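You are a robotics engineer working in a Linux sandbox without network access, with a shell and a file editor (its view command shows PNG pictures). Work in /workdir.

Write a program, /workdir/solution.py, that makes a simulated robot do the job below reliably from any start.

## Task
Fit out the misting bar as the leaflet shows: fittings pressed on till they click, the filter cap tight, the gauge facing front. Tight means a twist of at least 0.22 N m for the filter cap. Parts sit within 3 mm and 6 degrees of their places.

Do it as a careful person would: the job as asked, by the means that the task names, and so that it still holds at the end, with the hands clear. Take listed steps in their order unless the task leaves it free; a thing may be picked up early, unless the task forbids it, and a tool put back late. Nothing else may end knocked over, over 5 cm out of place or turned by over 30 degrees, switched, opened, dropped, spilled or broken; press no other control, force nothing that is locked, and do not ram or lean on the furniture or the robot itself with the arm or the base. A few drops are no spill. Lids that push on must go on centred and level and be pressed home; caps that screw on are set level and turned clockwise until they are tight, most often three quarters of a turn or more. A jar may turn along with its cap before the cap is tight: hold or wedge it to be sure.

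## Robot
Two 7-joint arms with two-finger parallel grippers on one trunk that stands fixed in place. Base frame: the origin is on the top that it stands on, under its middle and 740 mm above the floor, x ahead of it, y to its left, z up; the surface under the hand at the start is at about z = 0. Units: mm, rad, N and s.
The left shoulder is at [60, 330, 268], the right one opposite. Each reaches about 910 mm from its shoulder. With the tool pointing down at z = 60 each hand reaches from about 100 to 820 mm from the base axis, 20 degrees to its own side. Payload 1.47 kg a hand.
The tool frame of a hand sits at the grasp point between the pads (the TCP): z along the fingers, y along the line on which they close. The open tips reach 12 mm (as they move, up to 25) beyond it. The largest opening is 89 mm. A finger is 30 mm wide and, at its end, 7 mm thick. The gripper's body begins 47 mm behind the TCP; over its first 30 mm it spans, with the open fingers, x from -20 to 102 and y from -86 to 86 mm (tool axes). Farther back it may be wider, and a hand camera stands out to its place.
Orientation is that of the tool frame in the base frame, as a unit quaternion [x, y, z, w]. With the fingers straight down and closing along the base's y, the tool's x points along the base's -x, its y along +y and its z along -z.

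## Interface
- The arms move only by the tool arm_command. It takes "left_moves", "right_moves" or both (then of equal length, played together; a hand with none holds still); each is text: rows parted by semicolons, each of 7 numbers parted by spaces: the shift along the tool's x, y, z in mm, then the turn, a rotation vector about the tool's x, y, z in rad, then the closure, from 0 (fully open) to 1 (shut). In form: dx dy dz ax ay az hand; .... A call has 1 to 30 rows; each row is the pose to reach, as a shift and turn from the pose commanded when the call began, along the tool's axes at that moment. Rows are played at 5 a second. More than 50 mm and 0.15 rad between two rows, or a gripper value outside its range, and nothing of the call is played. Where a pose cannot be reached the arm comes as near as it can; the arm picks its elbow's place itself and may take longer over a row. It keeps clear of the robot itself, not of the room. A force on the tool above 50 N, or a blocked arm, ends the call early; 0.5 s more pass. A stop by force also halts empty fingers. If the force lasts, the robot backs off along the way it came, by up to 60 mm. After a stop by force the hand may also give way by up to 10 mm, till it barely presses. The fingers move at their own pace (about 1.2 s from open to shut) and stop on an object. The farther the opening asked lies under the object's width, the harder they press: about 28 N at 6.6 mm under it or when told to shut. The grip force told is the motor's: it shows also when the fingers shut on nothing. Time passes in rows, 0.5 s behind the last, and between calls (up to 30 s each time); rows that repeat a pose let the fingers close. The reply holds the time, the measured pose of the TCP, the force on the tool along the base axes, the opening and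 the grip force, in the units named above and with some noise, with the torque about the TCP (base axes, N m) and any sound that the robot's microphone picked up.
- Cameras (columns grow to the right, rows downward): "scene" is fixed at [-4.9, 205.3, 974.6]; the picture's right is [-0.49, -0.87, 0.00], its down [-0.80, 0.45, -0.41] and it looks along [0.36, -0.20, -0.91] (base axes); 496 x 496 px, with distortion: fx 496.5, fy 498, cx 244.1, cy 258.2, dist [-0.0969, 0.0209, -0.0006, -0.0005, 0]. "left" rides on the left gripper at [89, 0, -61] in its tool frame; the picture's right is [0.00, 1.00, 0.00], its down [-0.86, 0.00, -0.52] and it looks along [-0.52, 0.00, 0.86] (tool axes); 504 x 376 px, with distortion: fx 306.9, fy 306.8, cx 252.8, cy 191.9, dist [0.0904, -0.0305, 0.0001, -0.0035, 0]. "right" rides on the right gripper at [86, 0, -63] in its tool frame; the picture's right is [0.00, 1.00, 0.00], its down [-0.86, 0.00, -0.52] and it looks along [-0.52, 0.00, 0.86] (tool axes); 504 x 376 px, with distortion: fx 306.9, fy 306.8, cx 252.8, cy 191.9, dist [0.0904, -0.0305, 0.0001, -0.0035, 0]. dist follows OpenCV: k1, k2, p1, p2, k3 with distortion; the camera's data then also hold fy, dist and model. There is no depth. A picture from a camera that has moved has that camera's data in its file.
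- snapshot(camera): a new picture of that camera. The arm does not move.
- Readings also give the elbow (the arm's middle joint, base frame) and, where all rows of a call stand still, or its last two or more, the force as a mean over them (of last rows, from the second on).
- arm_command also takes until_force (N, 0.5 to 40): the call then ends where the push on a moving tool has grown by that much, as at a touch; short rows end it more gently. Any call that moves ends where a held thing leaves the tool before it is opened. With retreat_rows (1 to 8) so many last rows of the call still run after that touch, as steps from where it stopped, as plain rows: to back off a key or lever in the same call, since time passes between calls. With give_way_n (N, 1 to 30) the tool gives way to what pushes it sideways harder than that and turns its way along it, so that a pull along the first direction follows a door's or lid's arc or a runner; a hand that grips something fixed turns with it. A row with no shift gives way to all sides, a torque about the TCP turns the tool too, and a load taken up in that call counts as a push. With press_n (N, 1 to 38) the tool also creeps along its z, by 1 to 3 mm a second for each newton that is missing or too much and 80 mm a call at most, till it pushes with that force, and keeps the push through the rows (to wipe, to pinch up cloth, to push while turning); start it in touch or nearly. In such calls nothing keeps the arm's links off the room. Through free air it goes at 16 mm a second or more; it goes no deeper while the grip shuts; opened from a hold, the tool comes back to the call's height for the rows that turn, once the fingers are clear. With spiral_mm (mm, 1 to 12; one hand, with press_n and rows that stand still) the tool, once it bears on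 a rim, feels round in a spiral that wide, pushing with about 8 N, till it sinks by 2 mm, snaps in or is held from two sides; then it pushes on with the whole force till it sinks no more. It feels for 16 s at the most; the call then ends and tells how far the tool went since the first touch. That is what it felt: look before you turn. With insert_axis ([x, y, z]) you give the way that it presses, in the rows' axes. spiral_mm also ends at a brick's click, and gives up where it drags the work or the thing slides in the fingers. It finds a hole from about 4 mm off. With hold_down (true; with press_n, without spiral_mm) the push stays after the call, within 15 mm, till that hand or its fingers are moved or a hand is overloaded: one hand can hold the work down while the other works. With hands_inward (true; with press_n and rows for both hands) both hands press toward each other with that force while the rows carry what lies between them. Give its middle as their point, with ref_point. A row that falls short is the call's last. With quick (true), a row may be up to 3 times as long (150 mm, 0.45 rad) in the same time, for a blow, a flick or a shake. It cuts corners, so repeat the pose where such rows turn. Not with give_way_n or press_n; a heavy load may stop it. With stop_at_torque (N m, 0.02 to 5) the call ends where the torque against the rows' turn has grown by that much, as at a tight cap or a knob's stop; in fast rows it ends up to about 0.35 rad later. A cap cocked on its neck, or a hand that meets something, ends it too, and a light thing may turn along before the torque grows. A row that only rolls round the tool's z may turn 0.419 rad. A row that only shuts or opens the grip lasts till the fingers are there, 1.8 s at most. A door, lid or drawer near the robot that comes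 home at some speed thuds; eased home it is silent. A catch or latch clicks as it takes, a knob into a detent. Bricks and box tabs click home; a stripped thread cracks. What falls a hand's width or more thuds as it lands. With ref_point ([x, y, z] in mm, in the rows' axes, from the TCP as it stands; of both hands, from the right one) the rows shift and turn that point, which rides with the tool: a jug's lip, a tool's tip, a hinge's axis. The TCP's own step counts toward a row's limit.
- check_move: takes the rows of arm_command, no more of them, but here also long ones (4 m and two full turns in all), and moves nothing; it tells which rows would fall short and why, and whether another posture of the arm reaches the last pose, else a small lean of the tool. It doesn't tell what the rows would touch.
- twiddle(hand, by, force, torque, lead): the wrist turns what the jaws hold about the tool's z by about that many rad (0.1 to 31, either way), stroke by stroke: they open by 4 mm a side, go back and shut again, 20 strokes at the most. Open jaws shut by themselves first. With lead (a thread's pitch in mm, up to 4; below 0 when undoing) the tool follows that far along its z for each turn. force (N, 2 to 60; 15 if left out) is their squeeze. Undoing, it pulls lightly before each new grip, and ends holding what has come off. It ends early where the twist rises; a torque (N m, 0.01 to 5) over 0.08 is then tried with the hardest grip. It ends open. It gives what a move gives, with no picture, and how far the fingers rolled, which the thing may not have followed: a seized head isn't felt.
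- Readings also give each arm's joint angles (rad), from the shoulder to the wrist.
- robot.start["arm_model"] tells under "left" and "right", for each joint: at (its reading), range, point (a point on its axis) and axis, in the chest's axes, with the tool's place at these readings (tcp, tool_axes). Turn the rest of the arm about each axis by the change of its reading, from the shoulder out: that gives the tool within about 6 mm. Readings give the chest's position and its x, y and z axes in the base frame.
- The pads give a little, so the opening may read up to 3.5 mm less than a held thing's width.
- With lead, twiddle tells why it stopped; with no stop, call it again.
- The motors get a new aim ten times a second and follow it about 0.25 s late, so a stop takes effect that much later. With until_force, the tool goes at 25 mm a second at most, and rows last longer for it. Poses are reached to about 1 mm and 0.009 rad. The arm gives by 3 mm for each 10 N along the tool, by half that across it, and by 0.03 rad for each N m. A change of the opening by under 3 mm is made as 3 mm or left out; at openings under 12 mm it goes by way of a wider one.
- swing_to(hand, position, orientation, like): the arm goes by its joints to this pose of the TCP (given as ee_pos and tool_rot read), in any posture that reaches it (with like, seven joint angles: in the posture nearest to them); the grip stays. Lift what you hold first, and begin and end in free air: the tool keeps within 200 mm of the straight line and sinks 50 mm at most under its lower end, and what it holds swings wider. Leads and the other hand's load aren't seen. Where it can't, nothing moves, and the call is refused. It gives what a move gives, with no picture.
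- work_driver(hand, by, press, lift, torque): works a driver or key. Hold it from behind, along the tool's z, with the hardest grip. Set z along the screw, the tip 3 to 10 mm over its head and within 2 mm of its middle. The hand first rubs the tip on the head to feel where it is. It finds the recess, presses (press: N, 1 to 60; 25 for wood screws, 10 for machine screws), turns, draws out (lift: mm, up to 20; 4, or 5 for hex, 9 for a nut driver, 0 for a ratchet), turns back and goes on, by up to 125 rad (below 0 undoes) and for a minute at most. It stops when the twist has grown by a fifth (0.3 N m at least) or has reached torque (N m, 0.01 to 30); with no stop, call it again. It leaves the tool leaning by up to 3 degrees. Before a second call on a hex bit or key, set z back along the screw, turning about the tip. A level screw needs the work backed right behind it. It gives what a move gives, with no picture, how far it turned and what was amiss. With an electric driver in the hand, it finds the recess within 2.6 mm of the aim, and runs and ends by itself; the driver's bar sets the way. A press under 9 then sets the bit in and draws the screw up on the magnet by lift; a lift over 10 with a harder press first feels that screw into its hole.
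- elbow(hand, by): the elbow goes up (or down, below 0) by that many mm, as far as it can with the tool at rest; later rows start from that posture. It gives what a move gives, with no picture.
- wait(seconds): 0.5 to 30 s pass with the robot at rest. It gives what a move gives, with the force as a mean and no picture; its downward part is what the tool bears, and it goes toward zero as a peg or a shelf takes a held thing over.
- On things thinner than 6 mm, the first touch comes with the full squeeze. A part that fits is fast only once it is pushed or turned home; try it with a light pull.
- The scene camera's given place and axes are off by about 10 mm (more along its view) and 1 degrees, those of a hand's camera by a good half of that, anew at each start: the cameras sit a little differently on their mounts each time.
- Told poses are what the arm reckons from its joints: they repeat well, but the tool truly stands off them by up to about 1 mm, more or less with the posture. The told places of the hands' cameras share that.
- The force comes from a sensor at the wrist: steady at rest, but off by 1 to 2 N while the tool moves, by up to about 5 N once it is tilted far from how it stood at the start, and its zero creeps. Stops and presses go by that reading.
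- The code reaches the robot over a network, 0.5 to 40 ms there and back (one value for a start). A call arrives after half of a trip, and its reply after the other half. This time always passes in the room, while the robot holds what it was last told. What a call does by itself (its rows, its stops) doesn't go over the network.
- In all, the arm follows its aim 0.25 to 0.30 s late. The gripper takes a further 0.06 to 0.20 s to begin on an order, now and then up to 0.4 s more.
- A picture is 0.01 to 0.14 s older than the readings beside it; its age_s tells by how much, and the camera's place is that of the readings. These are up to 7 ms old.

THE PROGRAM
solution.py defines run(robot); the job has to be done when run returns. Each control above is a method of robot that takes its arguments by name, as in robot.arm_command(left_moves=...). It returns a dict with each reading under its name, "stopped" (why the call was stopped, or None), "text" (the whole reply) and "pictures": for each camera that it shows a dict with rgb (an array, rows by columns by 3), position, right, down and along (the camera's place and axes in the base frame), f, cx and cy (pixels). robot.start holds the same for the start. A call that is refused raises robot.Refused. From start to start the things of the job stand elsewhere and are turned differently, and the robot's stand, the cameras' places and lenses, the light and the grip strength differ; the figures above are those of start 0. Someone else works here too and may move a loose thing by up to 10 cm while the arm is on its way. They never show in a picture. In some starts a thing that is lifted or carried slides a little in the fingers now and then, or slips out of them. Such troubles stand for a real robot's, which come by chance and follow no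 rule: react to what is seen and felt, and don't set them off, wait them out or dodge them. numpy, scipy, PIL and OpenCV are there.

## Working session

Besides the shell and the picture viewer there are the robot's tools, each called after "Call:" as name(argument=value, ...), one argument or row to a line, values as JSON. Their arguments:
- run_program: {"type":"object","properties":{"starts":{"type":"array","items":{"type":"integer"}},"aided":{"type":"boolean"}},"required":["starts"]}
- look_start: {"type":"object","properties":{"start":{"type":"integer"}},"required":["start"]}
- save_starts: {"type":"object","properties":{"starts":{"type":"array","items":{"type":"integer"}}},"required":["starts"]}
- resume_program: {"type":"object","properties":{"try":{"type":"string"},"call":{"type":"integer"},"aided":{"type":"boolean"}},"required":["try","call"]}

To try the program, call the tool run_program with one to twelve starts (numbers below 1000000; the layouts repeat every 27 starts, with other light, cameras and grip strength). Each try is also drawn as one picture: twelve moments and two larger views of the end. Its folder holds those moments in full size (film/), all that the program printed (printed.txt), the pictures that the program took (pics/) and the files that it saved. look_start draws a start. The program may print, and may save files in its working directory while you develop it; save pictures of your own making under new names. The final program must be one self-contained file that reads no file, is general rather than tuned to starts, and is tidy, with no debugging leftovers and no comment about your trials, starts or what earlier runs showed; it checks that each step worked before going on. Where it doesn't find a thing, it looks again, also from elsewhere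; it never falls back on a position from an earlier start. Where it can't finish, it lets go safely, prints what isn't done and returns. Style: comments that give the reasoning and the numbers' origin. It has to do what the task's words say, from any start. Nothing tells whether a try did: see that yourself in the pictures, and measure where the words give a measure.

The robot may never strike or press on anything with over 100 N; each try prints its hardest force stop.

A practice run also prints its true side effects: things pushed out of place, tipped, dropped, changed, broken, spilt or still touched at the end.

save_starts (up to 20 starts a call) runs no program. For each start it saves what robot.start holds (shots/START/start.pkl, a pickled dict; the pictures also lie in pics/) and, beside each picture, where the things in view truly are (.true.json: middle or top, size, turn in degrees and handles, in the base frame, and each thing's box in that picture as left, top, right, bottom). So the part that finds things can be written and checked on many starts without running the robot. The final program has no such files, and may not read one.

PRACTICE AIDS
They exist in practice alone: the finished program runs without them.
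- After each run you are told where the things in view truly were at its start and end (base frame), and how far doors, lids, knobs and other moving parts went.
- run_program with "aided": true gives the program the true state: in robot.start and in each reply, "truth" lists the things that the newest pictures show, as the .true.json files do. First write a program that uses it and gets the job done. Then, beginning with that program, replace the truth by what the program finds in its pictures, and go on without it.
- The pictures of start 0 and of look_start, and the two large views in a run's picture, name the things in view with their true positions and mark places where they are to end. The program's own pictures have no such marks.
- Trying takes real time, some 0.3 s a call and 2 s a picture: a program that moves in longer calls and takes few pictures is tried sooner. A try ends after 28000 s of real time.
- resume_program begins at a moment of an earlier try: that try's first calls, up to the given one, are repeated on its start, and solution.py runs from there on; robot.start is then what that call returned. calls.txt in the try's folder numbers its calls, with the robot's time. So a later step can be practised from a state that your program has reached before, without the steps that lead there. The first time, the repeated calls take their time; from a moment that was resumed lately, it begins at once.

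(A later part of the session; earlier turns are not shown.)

```bash
cd /workdir && wc -l src/*.py tools/*.py exp/*.py
```

```text
   114 src/a_geometry.py
   225 src/b_kit.py
   406 src/c_vision.py
   188 src/d_space.py
   159 src/e_hand.py
    49 tools/ba.py
     3 tools/data.py
    18 tools/dbg.py
    44 tools/dev.py
    22 tools/label.py
    34 tools/m1.py
    23 tools/ortho.py
    34 tools/pixels.py
    52 tools/refine_stand.py
    15 tools/sheet.py
    10 tools/showlabel.py
    11 tools/showlog.py
    21 tools/test_parts.py
    19 tools/truth.py
    38 exp/base0.py
    40 exp/base1.py
    57 exp/collect.py
    19 exp/e1.py
    39 exp/e2.py
    27 exp/e3.py
    37 exp/e4.py
    29 exp/e5.py
    33 exp/e6.py
    65 exp/e7.py
    68 exp/e8.py
    52 exp/e9.py
    60 exp/kin0.py
  2011 total
```

```bash
cd /workdir && cat src/a_geometry.py src/b_kit.py
```

```text
import copy

import cv2
import numpy as np
from scipy import ndimage
from scipy.spatial.transform import Rotation

# --------------------------------------------------------------------------------------
# Geometry. A pose is a 4 x 4 matrix; every helper also takes stacks of them.
# --------------------------------------------------------------------------------------

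X, Y, UP = np.eye(3)
DEG = np.pi / 180


class Setback(Exception):
    """A step did not go as planned; the caller looks again and tries anew."""


def length(v):
    return np.linalg.norm(v, axis=-1)


def unit(v):
    return np.asarray(v, float) / np.maximum(length(v), 1e-9)[..., None]


def dot(a, b):
    return (a * b).sum(-1)


def angle(a, b):
    return np.arccos(np.clip(dot(unit(a), unit(b)), -1, 1))


def swivel(a, b):
    """The rotation vector of the shortest turn from one direction to another."""
    return unit(np.cross(a, b)) * angle(a, b)[..., None]


def pose(place=(0, 0, 0), axes=np.eye(3)):
    place, axes = np.asarray(place, float), np.asarray(axes, float)
    result = np.zeros(np.broadcast_shapes(place.shape[:-1], axes.shape[:-2]) + (4, 4))
    result[..., :3, :3], result[..., :3, 3], result[..., 3, 3] = axes, place, 1
    return result


def turn(axis, by):
    """The pose that turns about a unit axis through the origin (Rodrigues' formula)."""
    cross = np.cross(np.eye(3), axis)
    by = np.asarray(by, float)[..., None, None]
    return pose(axes=np.eye(3) + np.sin(by) * cross + (1 - np.cos(by)) * cross @ cross)


def twist(step):
    """The pose of a shift (first three numbers) and a rotation vector (last three)."""
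    step = np.asarray(step, float)
    return pose(step[..., :3], Rotation.from_rotvec(step[..., 3:].reshape(-1, 3)).as_matrix().reshape(*step.shape[:-1], 3, 3))


def step_of(frame):
    """The inverse of twist()."""
    return np.concatenate([frame[..., :3, 3], Rotation.from_matrix(frame[..., :3, :3]).as_rotvec()], -1)


def inverse(frame):
    axes = np.swapaxes(frame[..., :3, :3], -1, -2)
    return pose(-(axes @ frame[..., :3, 3:])[..., 0], axes)


def carry(frame, points):
    """Points given in a frame, as seen from outside it."""
    points = np.asarray(points, float)
    if points.ndim == 1:
        return frame[..., :3, :3] @ points + frame[..., :3, 3]
    return points @ np.swapaxes(frame[..., :3, :3], -1, -2) + frame[..., None, :3, 3]


def raised(frame, height):
    return pose(np.multiply.outer(height, UP)) @ frame


def heading(direction):
    return np.arctan2(direction[..., 1], direction[..., 0])


def grid(*ranges):
    """Every combination of the values, one column for each range."""
    return [g.ravel() for g in np.meshgrid(*[np.asarray(r) for r in ranges], indexing="ij")]


def circle(count):
    return np.arange(count) * 2 * np.pi / count


def box_distance(points, low, high):
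    """Distance from points to a box along the axes; below zero inside it."""
    out = np.maximum(low - points, points - high)
    return length(np.maximum(out, 0)) + np.minimum(out.max(-1), 0)


def box_corners(low, high):
    return np.column_stack(grid(*zip(low, high))).astype(float)


FINGERS_DOWN = pose(axes=np.diag([-1, 1, -1]))


def leaning_tools(yaws, leans, toward):
    """Tool orientations: fingers down, turned by a yaw, then leant toward a heading."""
    yaw, lean, way = grid(yaws, leans, toward)
    keep = (lean > 0) | (way == way[0])
    yaw, lean, way = yaw[keep], lean[keep], way[keep]
    return turn(UP, way) @ turn(Y, lean) @ turn(UP, yaw - way) @ FINGERS_DOWN


# --------------------------------------------------------------------------------------
# The things of the job, built from convex pieces. Sizes are the kit's, in mm, measured in
# calibrated pictures. A part's z runs from its foot (the end that goes on) to its top.
# --------------------------------------------------------------------------------------

COLOURS = ["red", "yellow", "green", "blue", "white", "brass", "metal", "steel", "black", "wood", "rack", "table", "none"]
RANDOM = np.random.default_rng(0)
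SIDES = 24  # a round piece's facets: they stray from the circle by under 1 % of its radius


class Piece:
    """A convex solid between two polygons, with points along its edges."""

    def __init__(self, colour, lower, upper, spacing):
        self.colour, count = colour, len(lower)
        self.corners = np.vstack([lower, upper])
        self.middle = self.corners.mean(0)
        after = np.roll(np.arange(count), -1)
        end = np.cross(lower[1] - lower[0], lower[2] - lower[1])
        normals = unit(np.vstack([np.cross(lower[after] - lower, upper - lower), end, end]))
        anchors = np.vstack([lower, lower[0], upper[0]])
        normals *= np.sign(dot(normals, anchors - self.middle))[:, None]
        self.planes = np.column_stack([normals, -dot(normals, anchors)])
        self.volume = cv2.contourArea(np.float32((lower - lower[0]) @ np.linalg.svd(end[None])[2][1:].T)) * length(upper.mean(0) - lower.mean(0))
        side = np.arange(count)
        start, stop = np.vstack([lower, upper, lower]), np.vstack([lower[after], upper[after], upper])
        faces = np.column_stack([np.tile(side, 3), np.r_[[count] * count, [count + 1] * count, (side - 1) % count]])
        shares = np.maximum(1, np.round(length(stop - start) / spacing)).astype(int)
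        edge = np.repeat(np.arange(len(shares)), shares)
        along = np.concatenate([(np.arange(n) + 0.5) / n for n in shares])
        self.points = start[edge] + (stop - start)[edge] * along[:, None]
        self.tangents, self.normals = unit(stop - start)[edge], normals[faces[edge]]


def drum(colour, z0, z1, r0, r1=None, frame=pose(), sides=SIDES):
    ring = np.column_stack([np.sin(circle(sides)), np.cos(circle(sides)), np.zeros(sides)])
    ends = [carry(frame, ring * r + UP * z) for z, r in ((z0, r0), (z1, r1 or r0))]
    return Piece(colour, *ends, spacing=2.0)


def block(colour, low, high, frame=pose()):
    corners = carry(frame, box_corners(low, high))
    return Piece(colour, corners[[0, 4, 6, 2]], corners[[1, 5, 7, 3]], spacing=8.0)


class Shape:
    """Pieces for the cameras; balls (x, y, z, radius) and slabs for keeping clear."""

    def __init__(self, pieces, balls=(), slabs=()):
        self.pieces, self.slabs = list(pieces), list(slabs)
        self.balls = np.reshape(balls, (-1, 4))
        self.colours = np.array([p.colour for p in pieces])
        self.owner = np.concatenate([[k] * len(p.points) for k, p in enumerate(pieces)])
        self.points, self.tangents, self.normals = (
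            np.concatenate([getattr(p, name) for p in pieces]) for name in ("points", "tangents", "normals"))
        self.planes = np.array([np.resize(p.planes, (SIDES + 2, 4)) for p in pieces])
        self.middles = np.array([p.middle for p in pieces])
        self.radii = np.array([length(p.corners - p.middle).max() for p in pieces])
        self.corners = np.vstack([p.corners for p in pieces])
        self.middle = (self.corners.min(0) + self.corners.max(0)) / 2

    def depth(self, points):
        """For each point and piece, how far inside the piece it lies (below zero: outside)."""
        return -(self.planes[..., :3] @ points.T + self.planes[..., 3:]).max(1).T

    def spots(self, count):
        """Random points inside the coloured pieces, and as many in a shell round them."""
        coloured = [p for p in self.pieces if p.colour not in ("none", "steel") and p.volume > 30]
        shares = np.sqrt([p.volume for p in coloured])
        inside, shell = [], []
        for piece, share in zip(coloured, np.ceil(count * shares / shares.sum()).astype(int)):
            ends = RANDOM.choice(piece.points, (2, 8 * share))
            points = ends[0] + (ends[1] - ends[0]) * RANDOM.uniform(0.1, 0.3, (8 * share, 1))
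            inside += [(*p, COLOURS.index(piece.colour)) for p in points[:share]]
            out = unit(ends[0] - piece.middle)
            points = ends[0] + out * max(6, 0.1 * length(piece.corners - piece.middle).max())
            shell += [(*p, COLOURS.index(piece.colour)) for p in points[self.depth(points).max(1) < -3][:share]]
        return np.array(inside), np.array(shell)


def rod(start, stop, radius):
    """Balls in a row, close enough to stand for a rod."""
    count = 2 + int(length(np.subtract(stop, start)) / max(0.8 * radius, 4))
    return [(*p, radius) for p in np.linspace(start, stop, count)]


def hoop(frame, radius, thickness):
    """Balls round the rim of a disc and one in its middle."""
    ring = np.column_stack([np.sin(circle(12)), np.cos(circle(12)), np.zeros(12)]) * (radius - thickness)
    return [(*p, thickness) for p in carry(frame, np.vstack([ring, [0, 0, 0]]))]


def slab(colour, low, high, frame=pose()):
    """A block that is kept clear of as a whole and, with balls of no size, by its edges."""
    piece = block(colour, low, high, frame)
    upper = piece.points[carry(inverse(frame), piece.points)[:, 2] > high[2] - 0.01]
    return piece, [(*p, 0) for p in upper], (frame, np.array(low, float), np.array(high, float))


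def turned(profile):
    """A lathe-turned part from its sections (colour, from z, to z, radius[, upper radius])."""
    balls = []
    for _, z0, z1, *radii in profile:
        r = max(radii)
        if z1 - z0 < 1:
            continue
        if r > 11:
            balls += [b for z in np.linspace(min(z0 + 4, z1 - 4), z1 - 4, 1 + int((z1 - z0) / 10)) for b in hoop(pose(UP * z), r + 0.5, 5)]
        else:
            inset = min(0.5 * r, (z1 - z0) / 2)
            balls += rod(UP * (z0 + inset), UP * (z1 - inset), r + 0.3)
    return Shape([drum(*section) for section in profile], balls)


def riser_profile(colour, tall):
    return [(colour, 0, 16, 5.7), (colour, 16, 20, 10.3), (colour, 20, tall - 24, 6.4),
            ("black", tall - 24, tall - 11, 8.3), ("black", tall - 11, tall, 4.3)]


def nozzle_profile(colour):
    # The hexagon at the foot counts as round, midway between its flats and its corners.
    return [(colour, 0, 11.5, 8.9), (colour, 11.5, 17, 8.5), (colour, 17, 20.5, 8.5, 3), ("none", 20.5, 26, 1.3),
            (colour, 26, 30, 2, 8.5), (colour, 30, 32, 8.5)]


STOPPER = [("white", 0, 16, 5.7), ("white", 16, 21, 10.3), ("white", 21, 37, 7.5)]
SCREEN = [("black", -0.05, 0.5, 8), ("blue", 0, 6, 12), ("steel", 6, 44, 11.5), ("blue", 44, 50, 12), ("black", 49.5, 50.05, 8)]
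CAP = [("blue", 0, 23.5, 24.2), ("blue", 23.5, 26, 24.2, 22)]
COUPLING = [("brass", 0, 22, 13.2), ("brass", 22, 34, 9.9), ("brass", 34, 54, 6.5, 5.5)]
GAUGE_STEM = [("brass", 0, 16, 5.7), ("brass", 16, 20, 8.5), ("brass", 20, 30, 6)]
DIAL = pose(UP * 51) @ turn(X, 90 * DEG)  # its z looks out of the face, along the gauge's -y


def gauge_shape():
    stem = turned(GAUGE_STEM)
    dial = [drum(*section, 21, frame=DIAL) for section in (("metal", -10, -9), ("steel", -9, 9), ("metal", 9, 10))]
    balls = [b for z in (-5.5, 5.5) for b in hoop(DIAL @ pose(UP * z), 21.5, 5.5)]
    return Shape(stem.pieces + dial, [*stem.balls, *balls])


def tap_shape():
    # Six lobes, two of them along y, as in the leaflet's view from above.
    return Shape([drum("red", 0, 13, 17, sides=6), drum("red", 13, 16, 17, 14.5, sides=6)], hoop(pose(UP * 8), 17.5, 8.5))


# The stand's frame: the middle of its plate, x toward the bend, the front toward -y.
ROW = 36.0
RING_TOP = 52.3
RINGS = {"white": -120.0, "green": -50.0, "yellow": 20.0, "red": 90.0}
INLET, TAP_STEM, HOUSING, GAUGE_SOCKET = -120.0, -55.0, 25.0, 100.0


def stand_shape():
    plate, balls, plate_slab = slab("none", (-150, -65, 0), (150, 65, 4))
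    posts = [(x, ROW, section) for colour, x in RINGS.items() for section in (
        ("none", 12, 44, 12), (colour, 44, RING_TOP, 12.85), ("black", RING_TOP - 0.3, RING_TOP + 0.02, 7.6))]
    posts += [(INLET, -ROW, ("none", 12, 44, 12)), (INLET, -ROW, ("brass", 44, 62, 6.9)),
              (TAP_STEM, -ROW, ("none", 12, 46, 14)), (TAP_STEM, -ROW, ("brass", 46, 57.5, 3.6)),
              (HOUSING, -ROW, ("none", 12, 74, 18.5)), (GAUGE_SOCKET, -ROW, ("none", 12, RING_TOP, 13))]
    pieces = [plate]
    for x, y, section in posts:
        pieces.append(drum(*section, frame=pose((x, y, 0))))
        balls += [(x + u, y + v, z, r) for u, v, z, r in turned([section]).balls]
    for start, stop in (((-120, ROW), (135, ROW)), ((-120, -ROW), (135, -ROW)), ((135, -ROW), (135, ROW))):
        run = np.subtract(stop, start)
        pieces.append(drum("none", 0, length(run), 10, frame=pose((*start, 22)) @ turn(UP, heading(run)) @ turn(Y, 90 * DEG)))
        balls += rod((*start, 22), (*stop, 22), 14)  # the pipe with its clips
    return Shape(pieces, balls, [plate_slab])


BOARD_TOP, RACK_TOP = 8.5, 26.3


def board_shape(rack_length):
    """A board with the rack along its +x side."""
    parts = [slab("wood", (-120, -100, 0), (120, 100, BOARD_TOP)), slab("rack", (66, -rack_length / 2, BOARD_TOP), (94, rack_length / 2, RACK_TOP))]
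    return Shape([p[0] for p in parts], parts[0][1] + parts[1][1], [p[2] for p in parts])


def leaflet_shape():
    """A tent of card: the origin in the middle of its front edge, leaning back toward +x."""
    gable = np.array([(0., 0, 0), (193, 0, 0), (172, 0, 265)])
    _, balls, behind_sheet = slab("none", (0, -210, -170), (316, 210, 0), turn(Y, -57 * DEG))
    return Shape([Piece("metal", gable - 210 * Y, gable + 210 * Y, spacing=8.0)], balls, [behind_sheet])


class Thing:
    """A shape and where it stands, once that is known. A search for it starts from its
    `marks`: patches of some colour and width at some height over the table."""

    flat, spigot = True, 0.0

    def __init__(self, name, shape, marks, yaws=circle(12)):
        self.name, self.shape, self.marks, self.yaws, self.pose = name, shape, marks, yaws, None
        self.inside, self.shell = shape.spots(60) if marks else (None, None)

    @property
    def middle(self):
        return carry(self.pose, self.shape.middle)


class Part(Thing):
    """A loose part. It may lie, lean or stand, on the table, on a board or in a rack."""

    flat = False

    def __init__(self, name, shape, colour, width, heights=(13, 30), more=()):
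        super().__init__(name, shape, [(colour, width, height) for height in heights] + list(more))
        self.spigot = 16.0 if name in ("gauge", "stopper") or "riser" in name else 0.0


def make_things():
    stand = Thing("stand", stand_shape(), [("green", 22, 50)])
    boards = [Thing("board", board_shape(rack_length), [("wood", 150, 5)]) for rack_length in (160, 130)]
    leaflet = Thing("leaflet", leaflet_shape(), [("metal", 200, 60)], np.linspace(-0.5, 0.5, 7))  # it faces its reader
    parts = [Part(f"{c} riser", turned(riser_profile(c, tall)), c, 16, (15, 50)) for c, tall in (("green", 126), ("yellow", 101), ("red", 76))]
    parts += [Part("cap", turned(CAP), "blue", 45, (30,)), Part("tap", tap_shape(), "red", 30, (15,)),
              Part("coupling", turned(COUPLING), "brass", 24, (17,)),
              Part("gauge", gauge_shape(), "brass", 14, (15, 33), [("metal", 30, 62)]),
              Part("screen", turned(SCREEN), "blue", 16, (16, 50, 58))]
    parts += [Part(f"{c} nozzle", turned(nozzle_profile(c)), c, 18, (14,)) for c in ("green", "yellow", "red")]
    parts += [Part("stopper", turned(STOPPER), "white", 18, (15,))]
    return stand, boards, leaflet, parts
```

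```bash
cd /workdir && cat src/c_vision.py
```

```text
# --------------------------------------------------------------------------------------
# Seeing. Pictures become maps of how well each pixel fits each colour of the kit; a thing
# is located by laying its outline on the edges of these maps in several pictures at once.
# --------------------------------------------------------------------------------------


def ramp(value, zero, one):
    return np.clip((value - zero) / (one - zero), 0, 1)


TABLE_TINT = np.array([-0.18, 0.16])  # the table's log ratios of red and blue to green, in white light


def colour_maps(rgb, casts):
    """Membership from 0 to 1 in each colour. Log ratios to green don't change with shade;
    the ramps lie in the gaps between the materials' measured ratios. `casts` gathers the
    camera's colour cast, picture by picture, as read from the table."""
    level = np.log(cv2.GaussianBlur(rgb.astype(np.float32), (0, 0), 0.6) + 8)
    u, v = level[..., 0] - level[..., 1], level[..., 2] - level[..., 1]
    bluish = (v - u > 0.22) & (v - u < 0.55)
    if bluish.mean() > 0.15:
        casts.append([np.median(u[bluish]), np.median(v[bluish])] - TABLE_TINT)
    cast = np.float32(np.median(casts, 0) if casts else (0, 0))
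    u, v, light = u - cast[0], v - cast[1], level.max(-1)
    light = light - np.median(light)
    gold, redness, blueness = -u - v, u + 0.5 * v, v + 0.4 * u
    grey = ramp(np.hypot(u - 0.035, v + 0.055), 0.19, 0.12)  # warmed by light from the boards
    warm = ramp(u, -0.15, 0) * ramp(redness, 0.35, 0.2)
    maps = {
        "red": ramp(redness, 0.22, 0.42),
        "yellow": warm * ramp(gold, 0.35, 0.7),
        "brass": warm * ramp(gold, 0.17, 0.29) * ramp(gold, 1.0, 0.7),
        "green": ramp(gold, 0.25, 0.55) * ramp(u, 0, -0.2),
        "blue": ramp(blueness, 0.15, 0.27) * ramp(u, 0.2, 0.05),
        "white": grey * ramp(light, -0.3, 0.1),
        "metal": grey,
        "steel": grey,
        "black": ramp(light, -0.45, -0.85) * ramp(np.hypot(u, v), 0.45, 0.25),
        "wood": warm * ramp(v, -0.1, -0.18) * ramp(gold, 0.35, 0.22) * ramp(u - 0.2 * light, 0.3, 0.2),
        "rack": warm * ramp(u - 0.2 * light, 0.17, 0.27) * ramp(gold, 0.28, 0.18),
        "table": ramp(v - u, 0.08, 0.2) * ramp(blueness, 0.27, 0.15),
        "none": np.zeros_like(u),
    }
    return np.uint8(np.stack([maps[c] for c in COLOURS]) * 255)


def sample(image, pixels):
    """Bilinear look-up at pixels (rows, columns, 2); zero outside the picture."""
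    return cv2.remap(image, pixels.astype(np.float32), None, cv2.INTER_LINEAR).astype(np.float32)


class View:
    """A picture of a hand's camera."""

    def __init__(self, picture, hand):
        self.hand, self.tool, self.gap, self.told = hand, hand.pose, hand.gap, told_camera(picture)
        self.rgb = np.ascontiguousarray(picture["rgb"])
        self.maps = colour_maps(self.rgb, hand.casts)
        self.focal = np.array([picture["f"], picture.get("fy", picture["f"])])
        self.centre = np.array([picture["cx"], picture["cy"]])
        self.lens = np.asarray(picture.get("dist", np.zeros(5)), float)
        self.mask_fingers()

    @property
    def camera(self):
        return self.told @ self.hand.correction

    @property
    def eye(self):
        return self.camera[:3, 3]

    def project(self, points):
        local = carry(inverse(self.camera), points)
        # Points far outside the field of view are held at its rim, where the lens model still holds.
        flat = np.clip(local[..., :2] / np.maximum(local[..., 2:], 1e-3), -1.3, 1.3)
        x, y = flat[..., 0], flat[..., 1]
        k1, k2, p1, p2, k3 = self.lens
        square = x * x + y * y
        radial = 1 + square * (k1 + square * (k2 + square * k3))
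        bent = np.stack([x * radial + 2 * p1 * x * y + p2 * (square + 2 * x * x),
                         y * radial + 2 * p2 * x * y + p1 * (square + 2 * y * y)], -1)
        return bent * self.focal + self.centre

    def cover(self, image, corners, value):
        """Paints the outline of a convex solid."""
        if carry(inverse(self.camera), corners)[:, 2].min() > 5:
            cv2.fillConvexPoly(image, cv2.convexHull(np.int32(np.round(self.project(corners)))), value)

    def mask_fingers(self):
        """`open` marks the pixels that the fingers don't hide; more is left out while the
        camera's place on the hand is still uncertain."""
        self.open = np.zeros(self.rgb.shape[:2], np.uint8)
        self.open[2:-2, 2:-2] = 255
        slack = 0.0 if self.hand.calibrated else 9.0
        for low, high in finger_boxes(self.gap)[[0, 1, 2, 4, 5, 6]]:
            self.cover(self.open, carry(self.tool, box_corners(low - slack, high + slack)), 0)

    def without(self, others):
        """This view, less the pixels that things other than the boards account for."""
        view = copy.copy(self)
        view.open = self.open.copy()
        for other in others:
            for piece in other.shape.pieces if other.name != "board" else ():
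                self.cover(view.open, carry(other.pose, piece.corners), 0)
        return view

    def colour_at(self, colours, pixels):
        """Membership of each pixel (nearest look-up) in its colour, and whether it is in view."""
        rows, columns = self.open.shape
        u = np.clip(pixels[..., 0] + 0.5, 0, columns - 1).astype(int)
        v = np.clip(pixels[..., 1] + 0.5, 0, rows - 1).astype(int)
        return self.maps[colours, v, u] / 255, self.open[v, u] > 0


def struck(shape, eye, points, reach, colours=None):
    """Whether the line from the eye through each point, `reach` times as long, meets a piece
    (of the point's colour, if colours are given). All in the shape's frame."""
    rays = (points - eye) * reach
    towards = shape.middles - eye
    along = np.clip(rays @ towards.T / dot(rays, rays)[:, None], 0, 1)
    near = dot(towards, towards) - 2 * along * (rays @ towards.T) + along ** 2 * dot(rays, rays)[:, None] < shape.radii ** 2
    ray, piece = np.nonzero(near if colours is None else near & (colours[:, None] == shape.colours))
    height = (shape.planes[..., :3] @ eye + shape.planes[..., 3])[piece]
    rate = (shape.planes[piece, :, :3] @ rays[ray, :, None])[..., 0]
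    share = -height / np.where(np.abs(rate) < 1e-9, 1e-9, rate)
    enter = np.where(rate < -1e-9, share, 0).max(1, initial=0)
    leave = np.where(rate >= -1e-9, share, 1).min(1, initial=1)
    result = np.zeros(len(points), bool)
    result[ray[enter < leave]] = True
    return result


class Outline:
    """The points of a shape's outline that a view shows, with the way out of it at each."""

    def __init__(self, view, shape, frame, others=()):
        self.view = view
        eye = carry(inverse(frame), view.eye)
        sight = shape.points - eye
        facing = dot(shape.normals, sight[:, None])
        colours = shape.colours[shape.owner]
        rim = np.flatnonzero((facing[:, 0] * facing[:, 1] < 0) & (colours != "none"))
        points, colours = shape.points[rim], colours[rim]
        out = unit(np.cross(shape.tangents[rim], sight[rim]))
        out *= np.sign(dot(out, shape.normals[rim].sum(1)))[:, None]
        # A point counts if nothing hides it, and if no piece of its own colour lies beside it.
        lifted = points + 0.1 * out - 0.4 * unit(sight[rim])
        beside = points + out * length(sight[rim])[:, None] * 1.5 / view.focal[0]
        shown = ~struck(shape, eye, lifted, 1) & ~struck(shape, eye, beside, 2, colours)
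        self.whole = shown.sum()
        for other in others:
            into = inverse(other.pose)
            shown &= ~struck(other.shape, carry(into, view.eye), carry(into @ frame, lifted), 0.99)
        shown &= view.colour_at(0, view.project(carry(frame, points)))[1]
        self.points, self.out = points[shown], out[shown]
        self.colours = np.array([COLOURS.index(c) for c in colours[shown]], int)
        self.pieces = shape.owner[rim][shown]

    def match(self, frame, reach):
        """Searches `reach` pixels in and out for the edge at which each point's colour ends.
        Returns the points, their pixels per mm of motion, the edges' offsets and their clarity."""
        view = self.view
        points, out = carry(frame, self.points), self.out @ frame[:3, :3].T
        pixels = view.project(points)
        way = view.project(points + 0.1 * out) - pixels
        offsets = np.arange(-reach - 2, reach + 2.1, 0.5)
        line = pixels[:, None] + unit(way)[:, None] * offsets[:, None]
        member = np.zeros(line.shape[:2], np.float32)
        for colour in np.unique(self.colours):
            member[self.colours == colour] = sample(view.maps[colour], line[self.colours == colour]) / 255
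        rgb, in_view = sample(view.rgb, line), sample(view.open, line) > 250
        # The colour must end within 2 px of the edge; the picture's own slope then places it finely.
        ending = np.maximum(member[:, :-8] - member[:, 8:], 0) * (in_view[:, :-8] & in_view[:, 8:])
        slope = length(rgb[:, 6:-2] - rgb[:, 2:-6])
        offsets = offsets[4:-4]
        rating = ending * np.sqrt(slope) * np.exp(-0.5 * (offsets / reach) ** 2)
        best, row = rating.argmax(1), np.arange(len(points))
        near = np.abs(offsets - offsets[best, None]) <= 1.5
        peak = np.maximum(slope - 0.7 * (slope * near).max(1, keepdims=True), 0) * near + 1e-6 * near
        clarity = ending[row, best] * ramp(slope[row, best], 4, 14)
        return points, out * 10 * length(way)[:, None], peak @ offsets / peak.sum(1), clarity


FREE = np.array([8, 8, 8, 0.4, 0.4, 0.4])  # how far a first guess may be off: mm and rad, along the base axes
STANDING = np.array([8, 8, 0.5, 1e-3, 1e-3, 0.4])  # the same for a part that stands upright
FLAT = np.array([15, 15, 1e-3, 1e-6, 1e-6, 0.1])  # and for a large thing that stands flat on the table


def outlines(views, shape, frame, others=()):
    found = [Outline(view, shape, frame, others) for view in views]
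    return [o for o in found if len(o.points) >= 6]


def edge_equations(outline, frame, reach, pivot):
    """The weighted rows that tie a small motion about the pivot to the edges found."""
    points, rate, offset, clarity = outline.match(frame, reach)
    weight = np.sqrt(clarity / (1 + (offset / (0.35 * reach)) ** 2))
    # The errors of one picture go together, so its points count as 30 at the most.
    weight *= np.sqrt(min(1, 30 / len(points))) / 0.4
    return np.hstack([rate, np.cross(points - pivot, rate)]) * weight[:, None], offset * weight


def about(pivot, step):
    return pose(pivot) @ twist(step) @ pose(np.negative(pivot))


def fit(views, shape, frame, spread=FREE, others=(), reaches=(6, 4, 3, 2), axes=np.eye(3)):
    """Moves a shape till its outline lies on the edges (Gauss-Newton). `spread` tells how
    far, along and about `axes`, it is likely to be from the pose given."""
    basis = np.kron(np.eye(2), axes) * spread
    moved = np.zeros(6)
    for reach in reaches:
        seen = outlines(views, shape, frame, others)
        for _ in range(2 if seen else 0):
            pivot = carry(frame, shape.middle)
            rows, offsets = (np.concatenate(part) for part in zip(*(edge_equations(o, frame, reach, pivot) for o in seen)))
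            rows = rows @ basis
            step = np.linalg.solve(rows.T @ rows + np.eye(6), rows.T @ offsets - moved)
            moved += step
            frame = about(pivot, basis @ step) @ frame
    return frame


def agreement(views, shape, frame, others=()):
    """The share of a shape's visible outline that lies on an edge of the right colour."""
    shares, weights = [], []
    for outline in outlines(views, shape, frame, others):
        _, _, offset, clarity = outline.match(frame, 3)
        # Bare steel often mirrors what lies beside it, so a missing edge there says little.
        trust = np.where(outline.colours == COLOURS.index("steel"), 0.3, 1)
        shares.append(np.average(np.sqrt(clarity) * np.exp(-0.5 * (offset / 1.2) ** 2), weights=trust))
        weights.append(len(offset) / outline.whole)
    # Half a picture of no agreement is counted in, so that a glimpse proves little.
    return np.dot(shares, weights) / (sum(weights) + 0.25)


def calibrate(hand, views, things, reaches=(14, 10, 7, 5, 3, 2, 2)):
    """Finds the camera's true place on its hand together with the poses of flat-standing
    things: only the right place makes pictures from different sides agree."""
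    size = 6 * len(things)
    spread = np.r_[np.tile(FLAT, len(things)), 8, 8, 8, 0.012, 0.012, 0.012]  # the task's own figures
    moved = np.r_[np.zeros(size), step_of(hand.correction)] / spread
    for reach in reaches:
        seen = [(k, o) for k, t in enumerate(things) for o in outlines(views, t.shape, t.pose)]
        for _ in range(3):
            normal, right = np.eye(size + 6), -moved
            for k, outline in seen:
                thing, view = things[k], outline.view
                rows, offsets = edge_equations(outline, thing.pose, reach, thing.middle)
                full = np.zeros((len(rows), size + 6))
                full[:, 6 * k:6 * k + 6] = rows
                if view.hand is hand:
                    about_eye = np.hstack([rows[:, :3], rows[:, 3:] + np.cross(thing.middle - view.eye, rows[:, :3])])
                    full[:, size:] = -about_eye @ np.kron(np.eye(2), view.camera[:3, :3])
                full *= spread
                normal, right = normal + full.T @ full, right + full.T @ offsets
            step = np.linalg.solve(normal, right)
            moved, step = moved + step, (step * spread).reshape(-1, 6)
            for thing, own in zip(things, step):
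                thing.pose = about(thing.middle, own) @ thing.pose
            hand.correction = hand.correction @ twist(step[-1])


def patches(views, mark, space, low, high):
    """The three most telling free places where the pictures agree on a patch of colour."""
    colour, width, height = mark
    xs, ys = (np.arange(low[k], high[k], width / 5) for k in (0, 1))
    points = np.stack(np.meshgrid(xs, ys, [height], indexing="ij"), -1)[:, :, 0]
    total, seen = 0, 0.5
    for view in views:
        member, shown = view.colour_at(COLOURS.index(colour), view.project(points))
        total, seen = total + member * shown, seen + shown
    share = total / seen
    # A patch of the right width stands out from its surroundings; a wide area does not.
    rating = cv2.GaussianBlur(share, (0, 0), 1.5) - 0.8 * cv2.GaussianBlur(share, (0, 0), 6)
    peaks = (rating == cv2.dilate(rating, np.ones((9, 9)))) & (rating > 0.07) & (seen > 1)
    places = points[peaks][np.argsort(-rating[peaks])]
    return places[(space.round_points(places) > 0) & ~space.covered(places)][:3]


def colour_score(views, thing, frames):
    """How well each pose puts the thing's inside on its colours and its shell off them."""
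    means = []
    for spots in (thing.inside, thing.shell):
        points, total, seen = carry(frames, spots[:, :3]), 0, 0.3
        for view in views:
            member, shown = view.colour_at(spots[:, 3].astype(int), view.project(points))
            total, seen = total + member * shown, seen + shown
        counted = (frames[..., 2:3, 2] < 0.96) | (spots[:, 2] > thing.spigot - 1)  # an upright spigot is hidden
        means.append(dot(total / seen, counted) / counted.sum(-1))
    return means[0] - 0.5 * means[1]


def hovering(part, frames, space):
    """How far each pose floats over what lies under it. Upright on a rack, a spigot is in a hole."""
    points = carry(frames, part.shape.corners[::2])
    height = (points[..., 2] - space.ground(points)).min(-1)
    racked = (frames[..., 2, 2] > 0.96) & (space.ground(frames[..., :3, 3]) == RACK_TOP)
    return height + part.spigot * racked


def buried(thing, frame, others):
    """Whether a thing in this pose would reach well into another, as the leaflet's drawings would."""
    points = carry(frame, thing.shape.corners[::3] * 0.8 + thing.shape.middle * 0.2)
    return any(np.mean(o.shape.depth(carry(inverse(o.pose), points)).max(1) > 0.5) > 0.15
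               for o in others if thing.flat or o.name != "board")


def apart(thing, frame, other):
    """How far the ends of a thing's axis (of a flat thing: its corners) lie apart in two poses."""
    marks = thing.shape.corners if thing.flat else thing.shape.middle * [[0], [2]]
    return length(carry(frame, marks) - carry(other, marks)).max()


def rough_poses(views, thing, mark, place, space):
    """Climbs toward the best colour score from many orientations at a patch, each by 30
    random steps at a time. Returns every climber's score and pose."""
    frames = turn(UP, thing.yaws)
    if not thing.flat:
        frames = np.concatenate([frames @ turn(X, 90 * DEG), turn(UP, np.arange(7) * np.pi / 7), frames[:1] @ turn(Y, np.pi)])
    spots = thing.inside[thing.inside[:, 3] == COLOURS.index(mark[0]), :3]
    frames = pose((place - carry(frames, RANDOM.choice(spots, 30))) * [1, 1, 0], frames[:, None, :3, :3])
    size = length(thing.shape.corners - thing.shape.middle).max()
    stir = max(mark[1], 18) * np.r_[0.15, 0.15, 0, np.array([not thing.flat, not thing.flat, 1]) * 0.15 / size]
    for scale in (1, 1, 0.7, 0.5, 0.3, 0):
        frames = frames.reshape(-1, 4, 4)
        if not thing.flat:
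            frames = raised(frames, -hovering(thing, frames, space))
        scores = colour_score(views, thing, frames).reshape(-1, 30)
        best = frames[30 * np.arange(len(scores)) + scores.argmax(1)]
        steps = RANDOM.normal(size=(len(best), 30, 6)) * stir * scale * (np.arange(30) > 0)[:, None]
        frames = about(carry(best, thing.shape.middle)[:, None], steps) @ best[:, None]
    return list(zip(scores.max(1), best))


def facing_views(views, place, count):
    """The pictures that show a place largest."""
    showing = [v for v in views if v.colour_at(0, v.project(place[None]))[1][0]]
    return sorted(showing, key=lambda v: length(v.eye - place))[:count]


def merit(views, thing, frame, others):
    """How sure it is that a thing stands in a pose: by its edges, its colours and its footing."""
    score = (agreement(views, thing.shape, frame, others) + colour_score(views, thing, frame)) / 2
    if not thing.flat:
        space = Space(others)
        score -= 0.03 * max(abs(hovering(thing, frame, space)) - 3, 0) + space.covered(carry(frame, thing.shape.middle[None]))[0]
    # Seen from above, a part looks much the same on its head, but seldom stands so.
    return score - buried(thing, frame, others) - 0.06 * (frame[2, 2] < -0.8)


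def settle(views, thing, frame, others, stages=4):
    """Refines a rough pose; returns it with its merit."""
    spread, reaches = (FLAT, (12, 8, 5, 3)) if thing.flat else (FREE, (6, 4, 3, 2))
    frame = fit(views, thing.shape, frame, spread, others, reaches[:stages])
    if not thing.flat and abs(frame[2, 2]) > 0.8:
        # A part that is nearly upright stands quite upright, unless an edge props it up.
        middle = carry(frame, thing.shape.middle)
        upright = about(middle, np.r_[0, 0, 0, swivel(frame[:3, 2], UP * frame[2, 2])]) @ frame
        rise = -hovering(thing, upright, Space(others))
        if rise < 3.5:
            frame = fit(views, thing.shape, raised(upright, rise), STANDING, others, reaches[stages - 2:stages])
    return frame, merit(views, thing, frame, others)


def search(views, thing, others, low=(80, -650), high=(640, 780)):
    """The best pose for a thing within an area, and its merit."""
    others = [t for t in others if t.pose is not None and t is not thing]
    views = [view.without(others) for view in views]
    space = Space(others)
    rough = []
    for mark in thing.marks:
        for place in patches(views, mark, space, low, high):
            near = views if thing.flat else facing_views(views, place, 6)
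            rough += [(score, frame, near) for score, frame in rough_poses(near, thing, mark, place, space)
                      if not buried(thing, frame, others)]
    # Colours tell the place well but the orientation poorly: the edges decide among the best.
    distinct = []
    for score, frame, near in sorted(rough, key=lambda r: -r[0]):
        if len(distinct) < 12 and all(apart(thing, frame, other) > 8 for other, _ in distinct):
            distinct.append((frame, near))
    tried = sorted(((*settle(near, thing, frame, others, 2), near) for frame, near in distinct), key=lambda t: -t[1])
    return max((settle(near, thing, frame, others) for frame, _, near in tried[:3]), key=lambda f: f[1], default=(None, 0))


def find_clutter(views, known):
    """Whatever else is large and stands on the table, as balls: a block of 16 mm cells from
    which every cell is carved away through which a picture shows the table."""
    cells = np.stack(np.meshgrid(np.arange(70, 660, 16), np.arange(-800, 800, 16), np.arange(8, 280, 16), indexing="ij"), -1)
    points = cells.reshape(-1, 3)
    seen, bare = np.zeros((2, len(points)))
    for view in views:
        member, shown = view.colour_at(COLOURS.index("table"), view.project(points))
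        seen, bare = seen + shown, bare + member * shown
    solid = ((seen >= 2) & (bare < 0.8)).reshape(cells.shape[:3])
    feet = cells[:, :, 0].reshape(-1, 3)
    clear_of_known = Space(known, floor=-np.inf).round_points(feet) > 25
    # Loose parts are under 64 mm wide and so don't count.
    solid[..., 0] = ndimage.binary_opening(solid[..., 0] & clear_of_known.reshape(solid.shape[:2]), np.ones((4, 4)))
    solid = np.logical_and.accumulate(solid, axis=2)
    skin = solid & ~ndimage.binary_erosion(solid)
    clutter = Thing("clutter", Shape([drum("none", -2, -1, 1)], np.insert(cells[skin], 3, 13, axis=1)), [])
    clutter.pose = pose()
    return clutter
```

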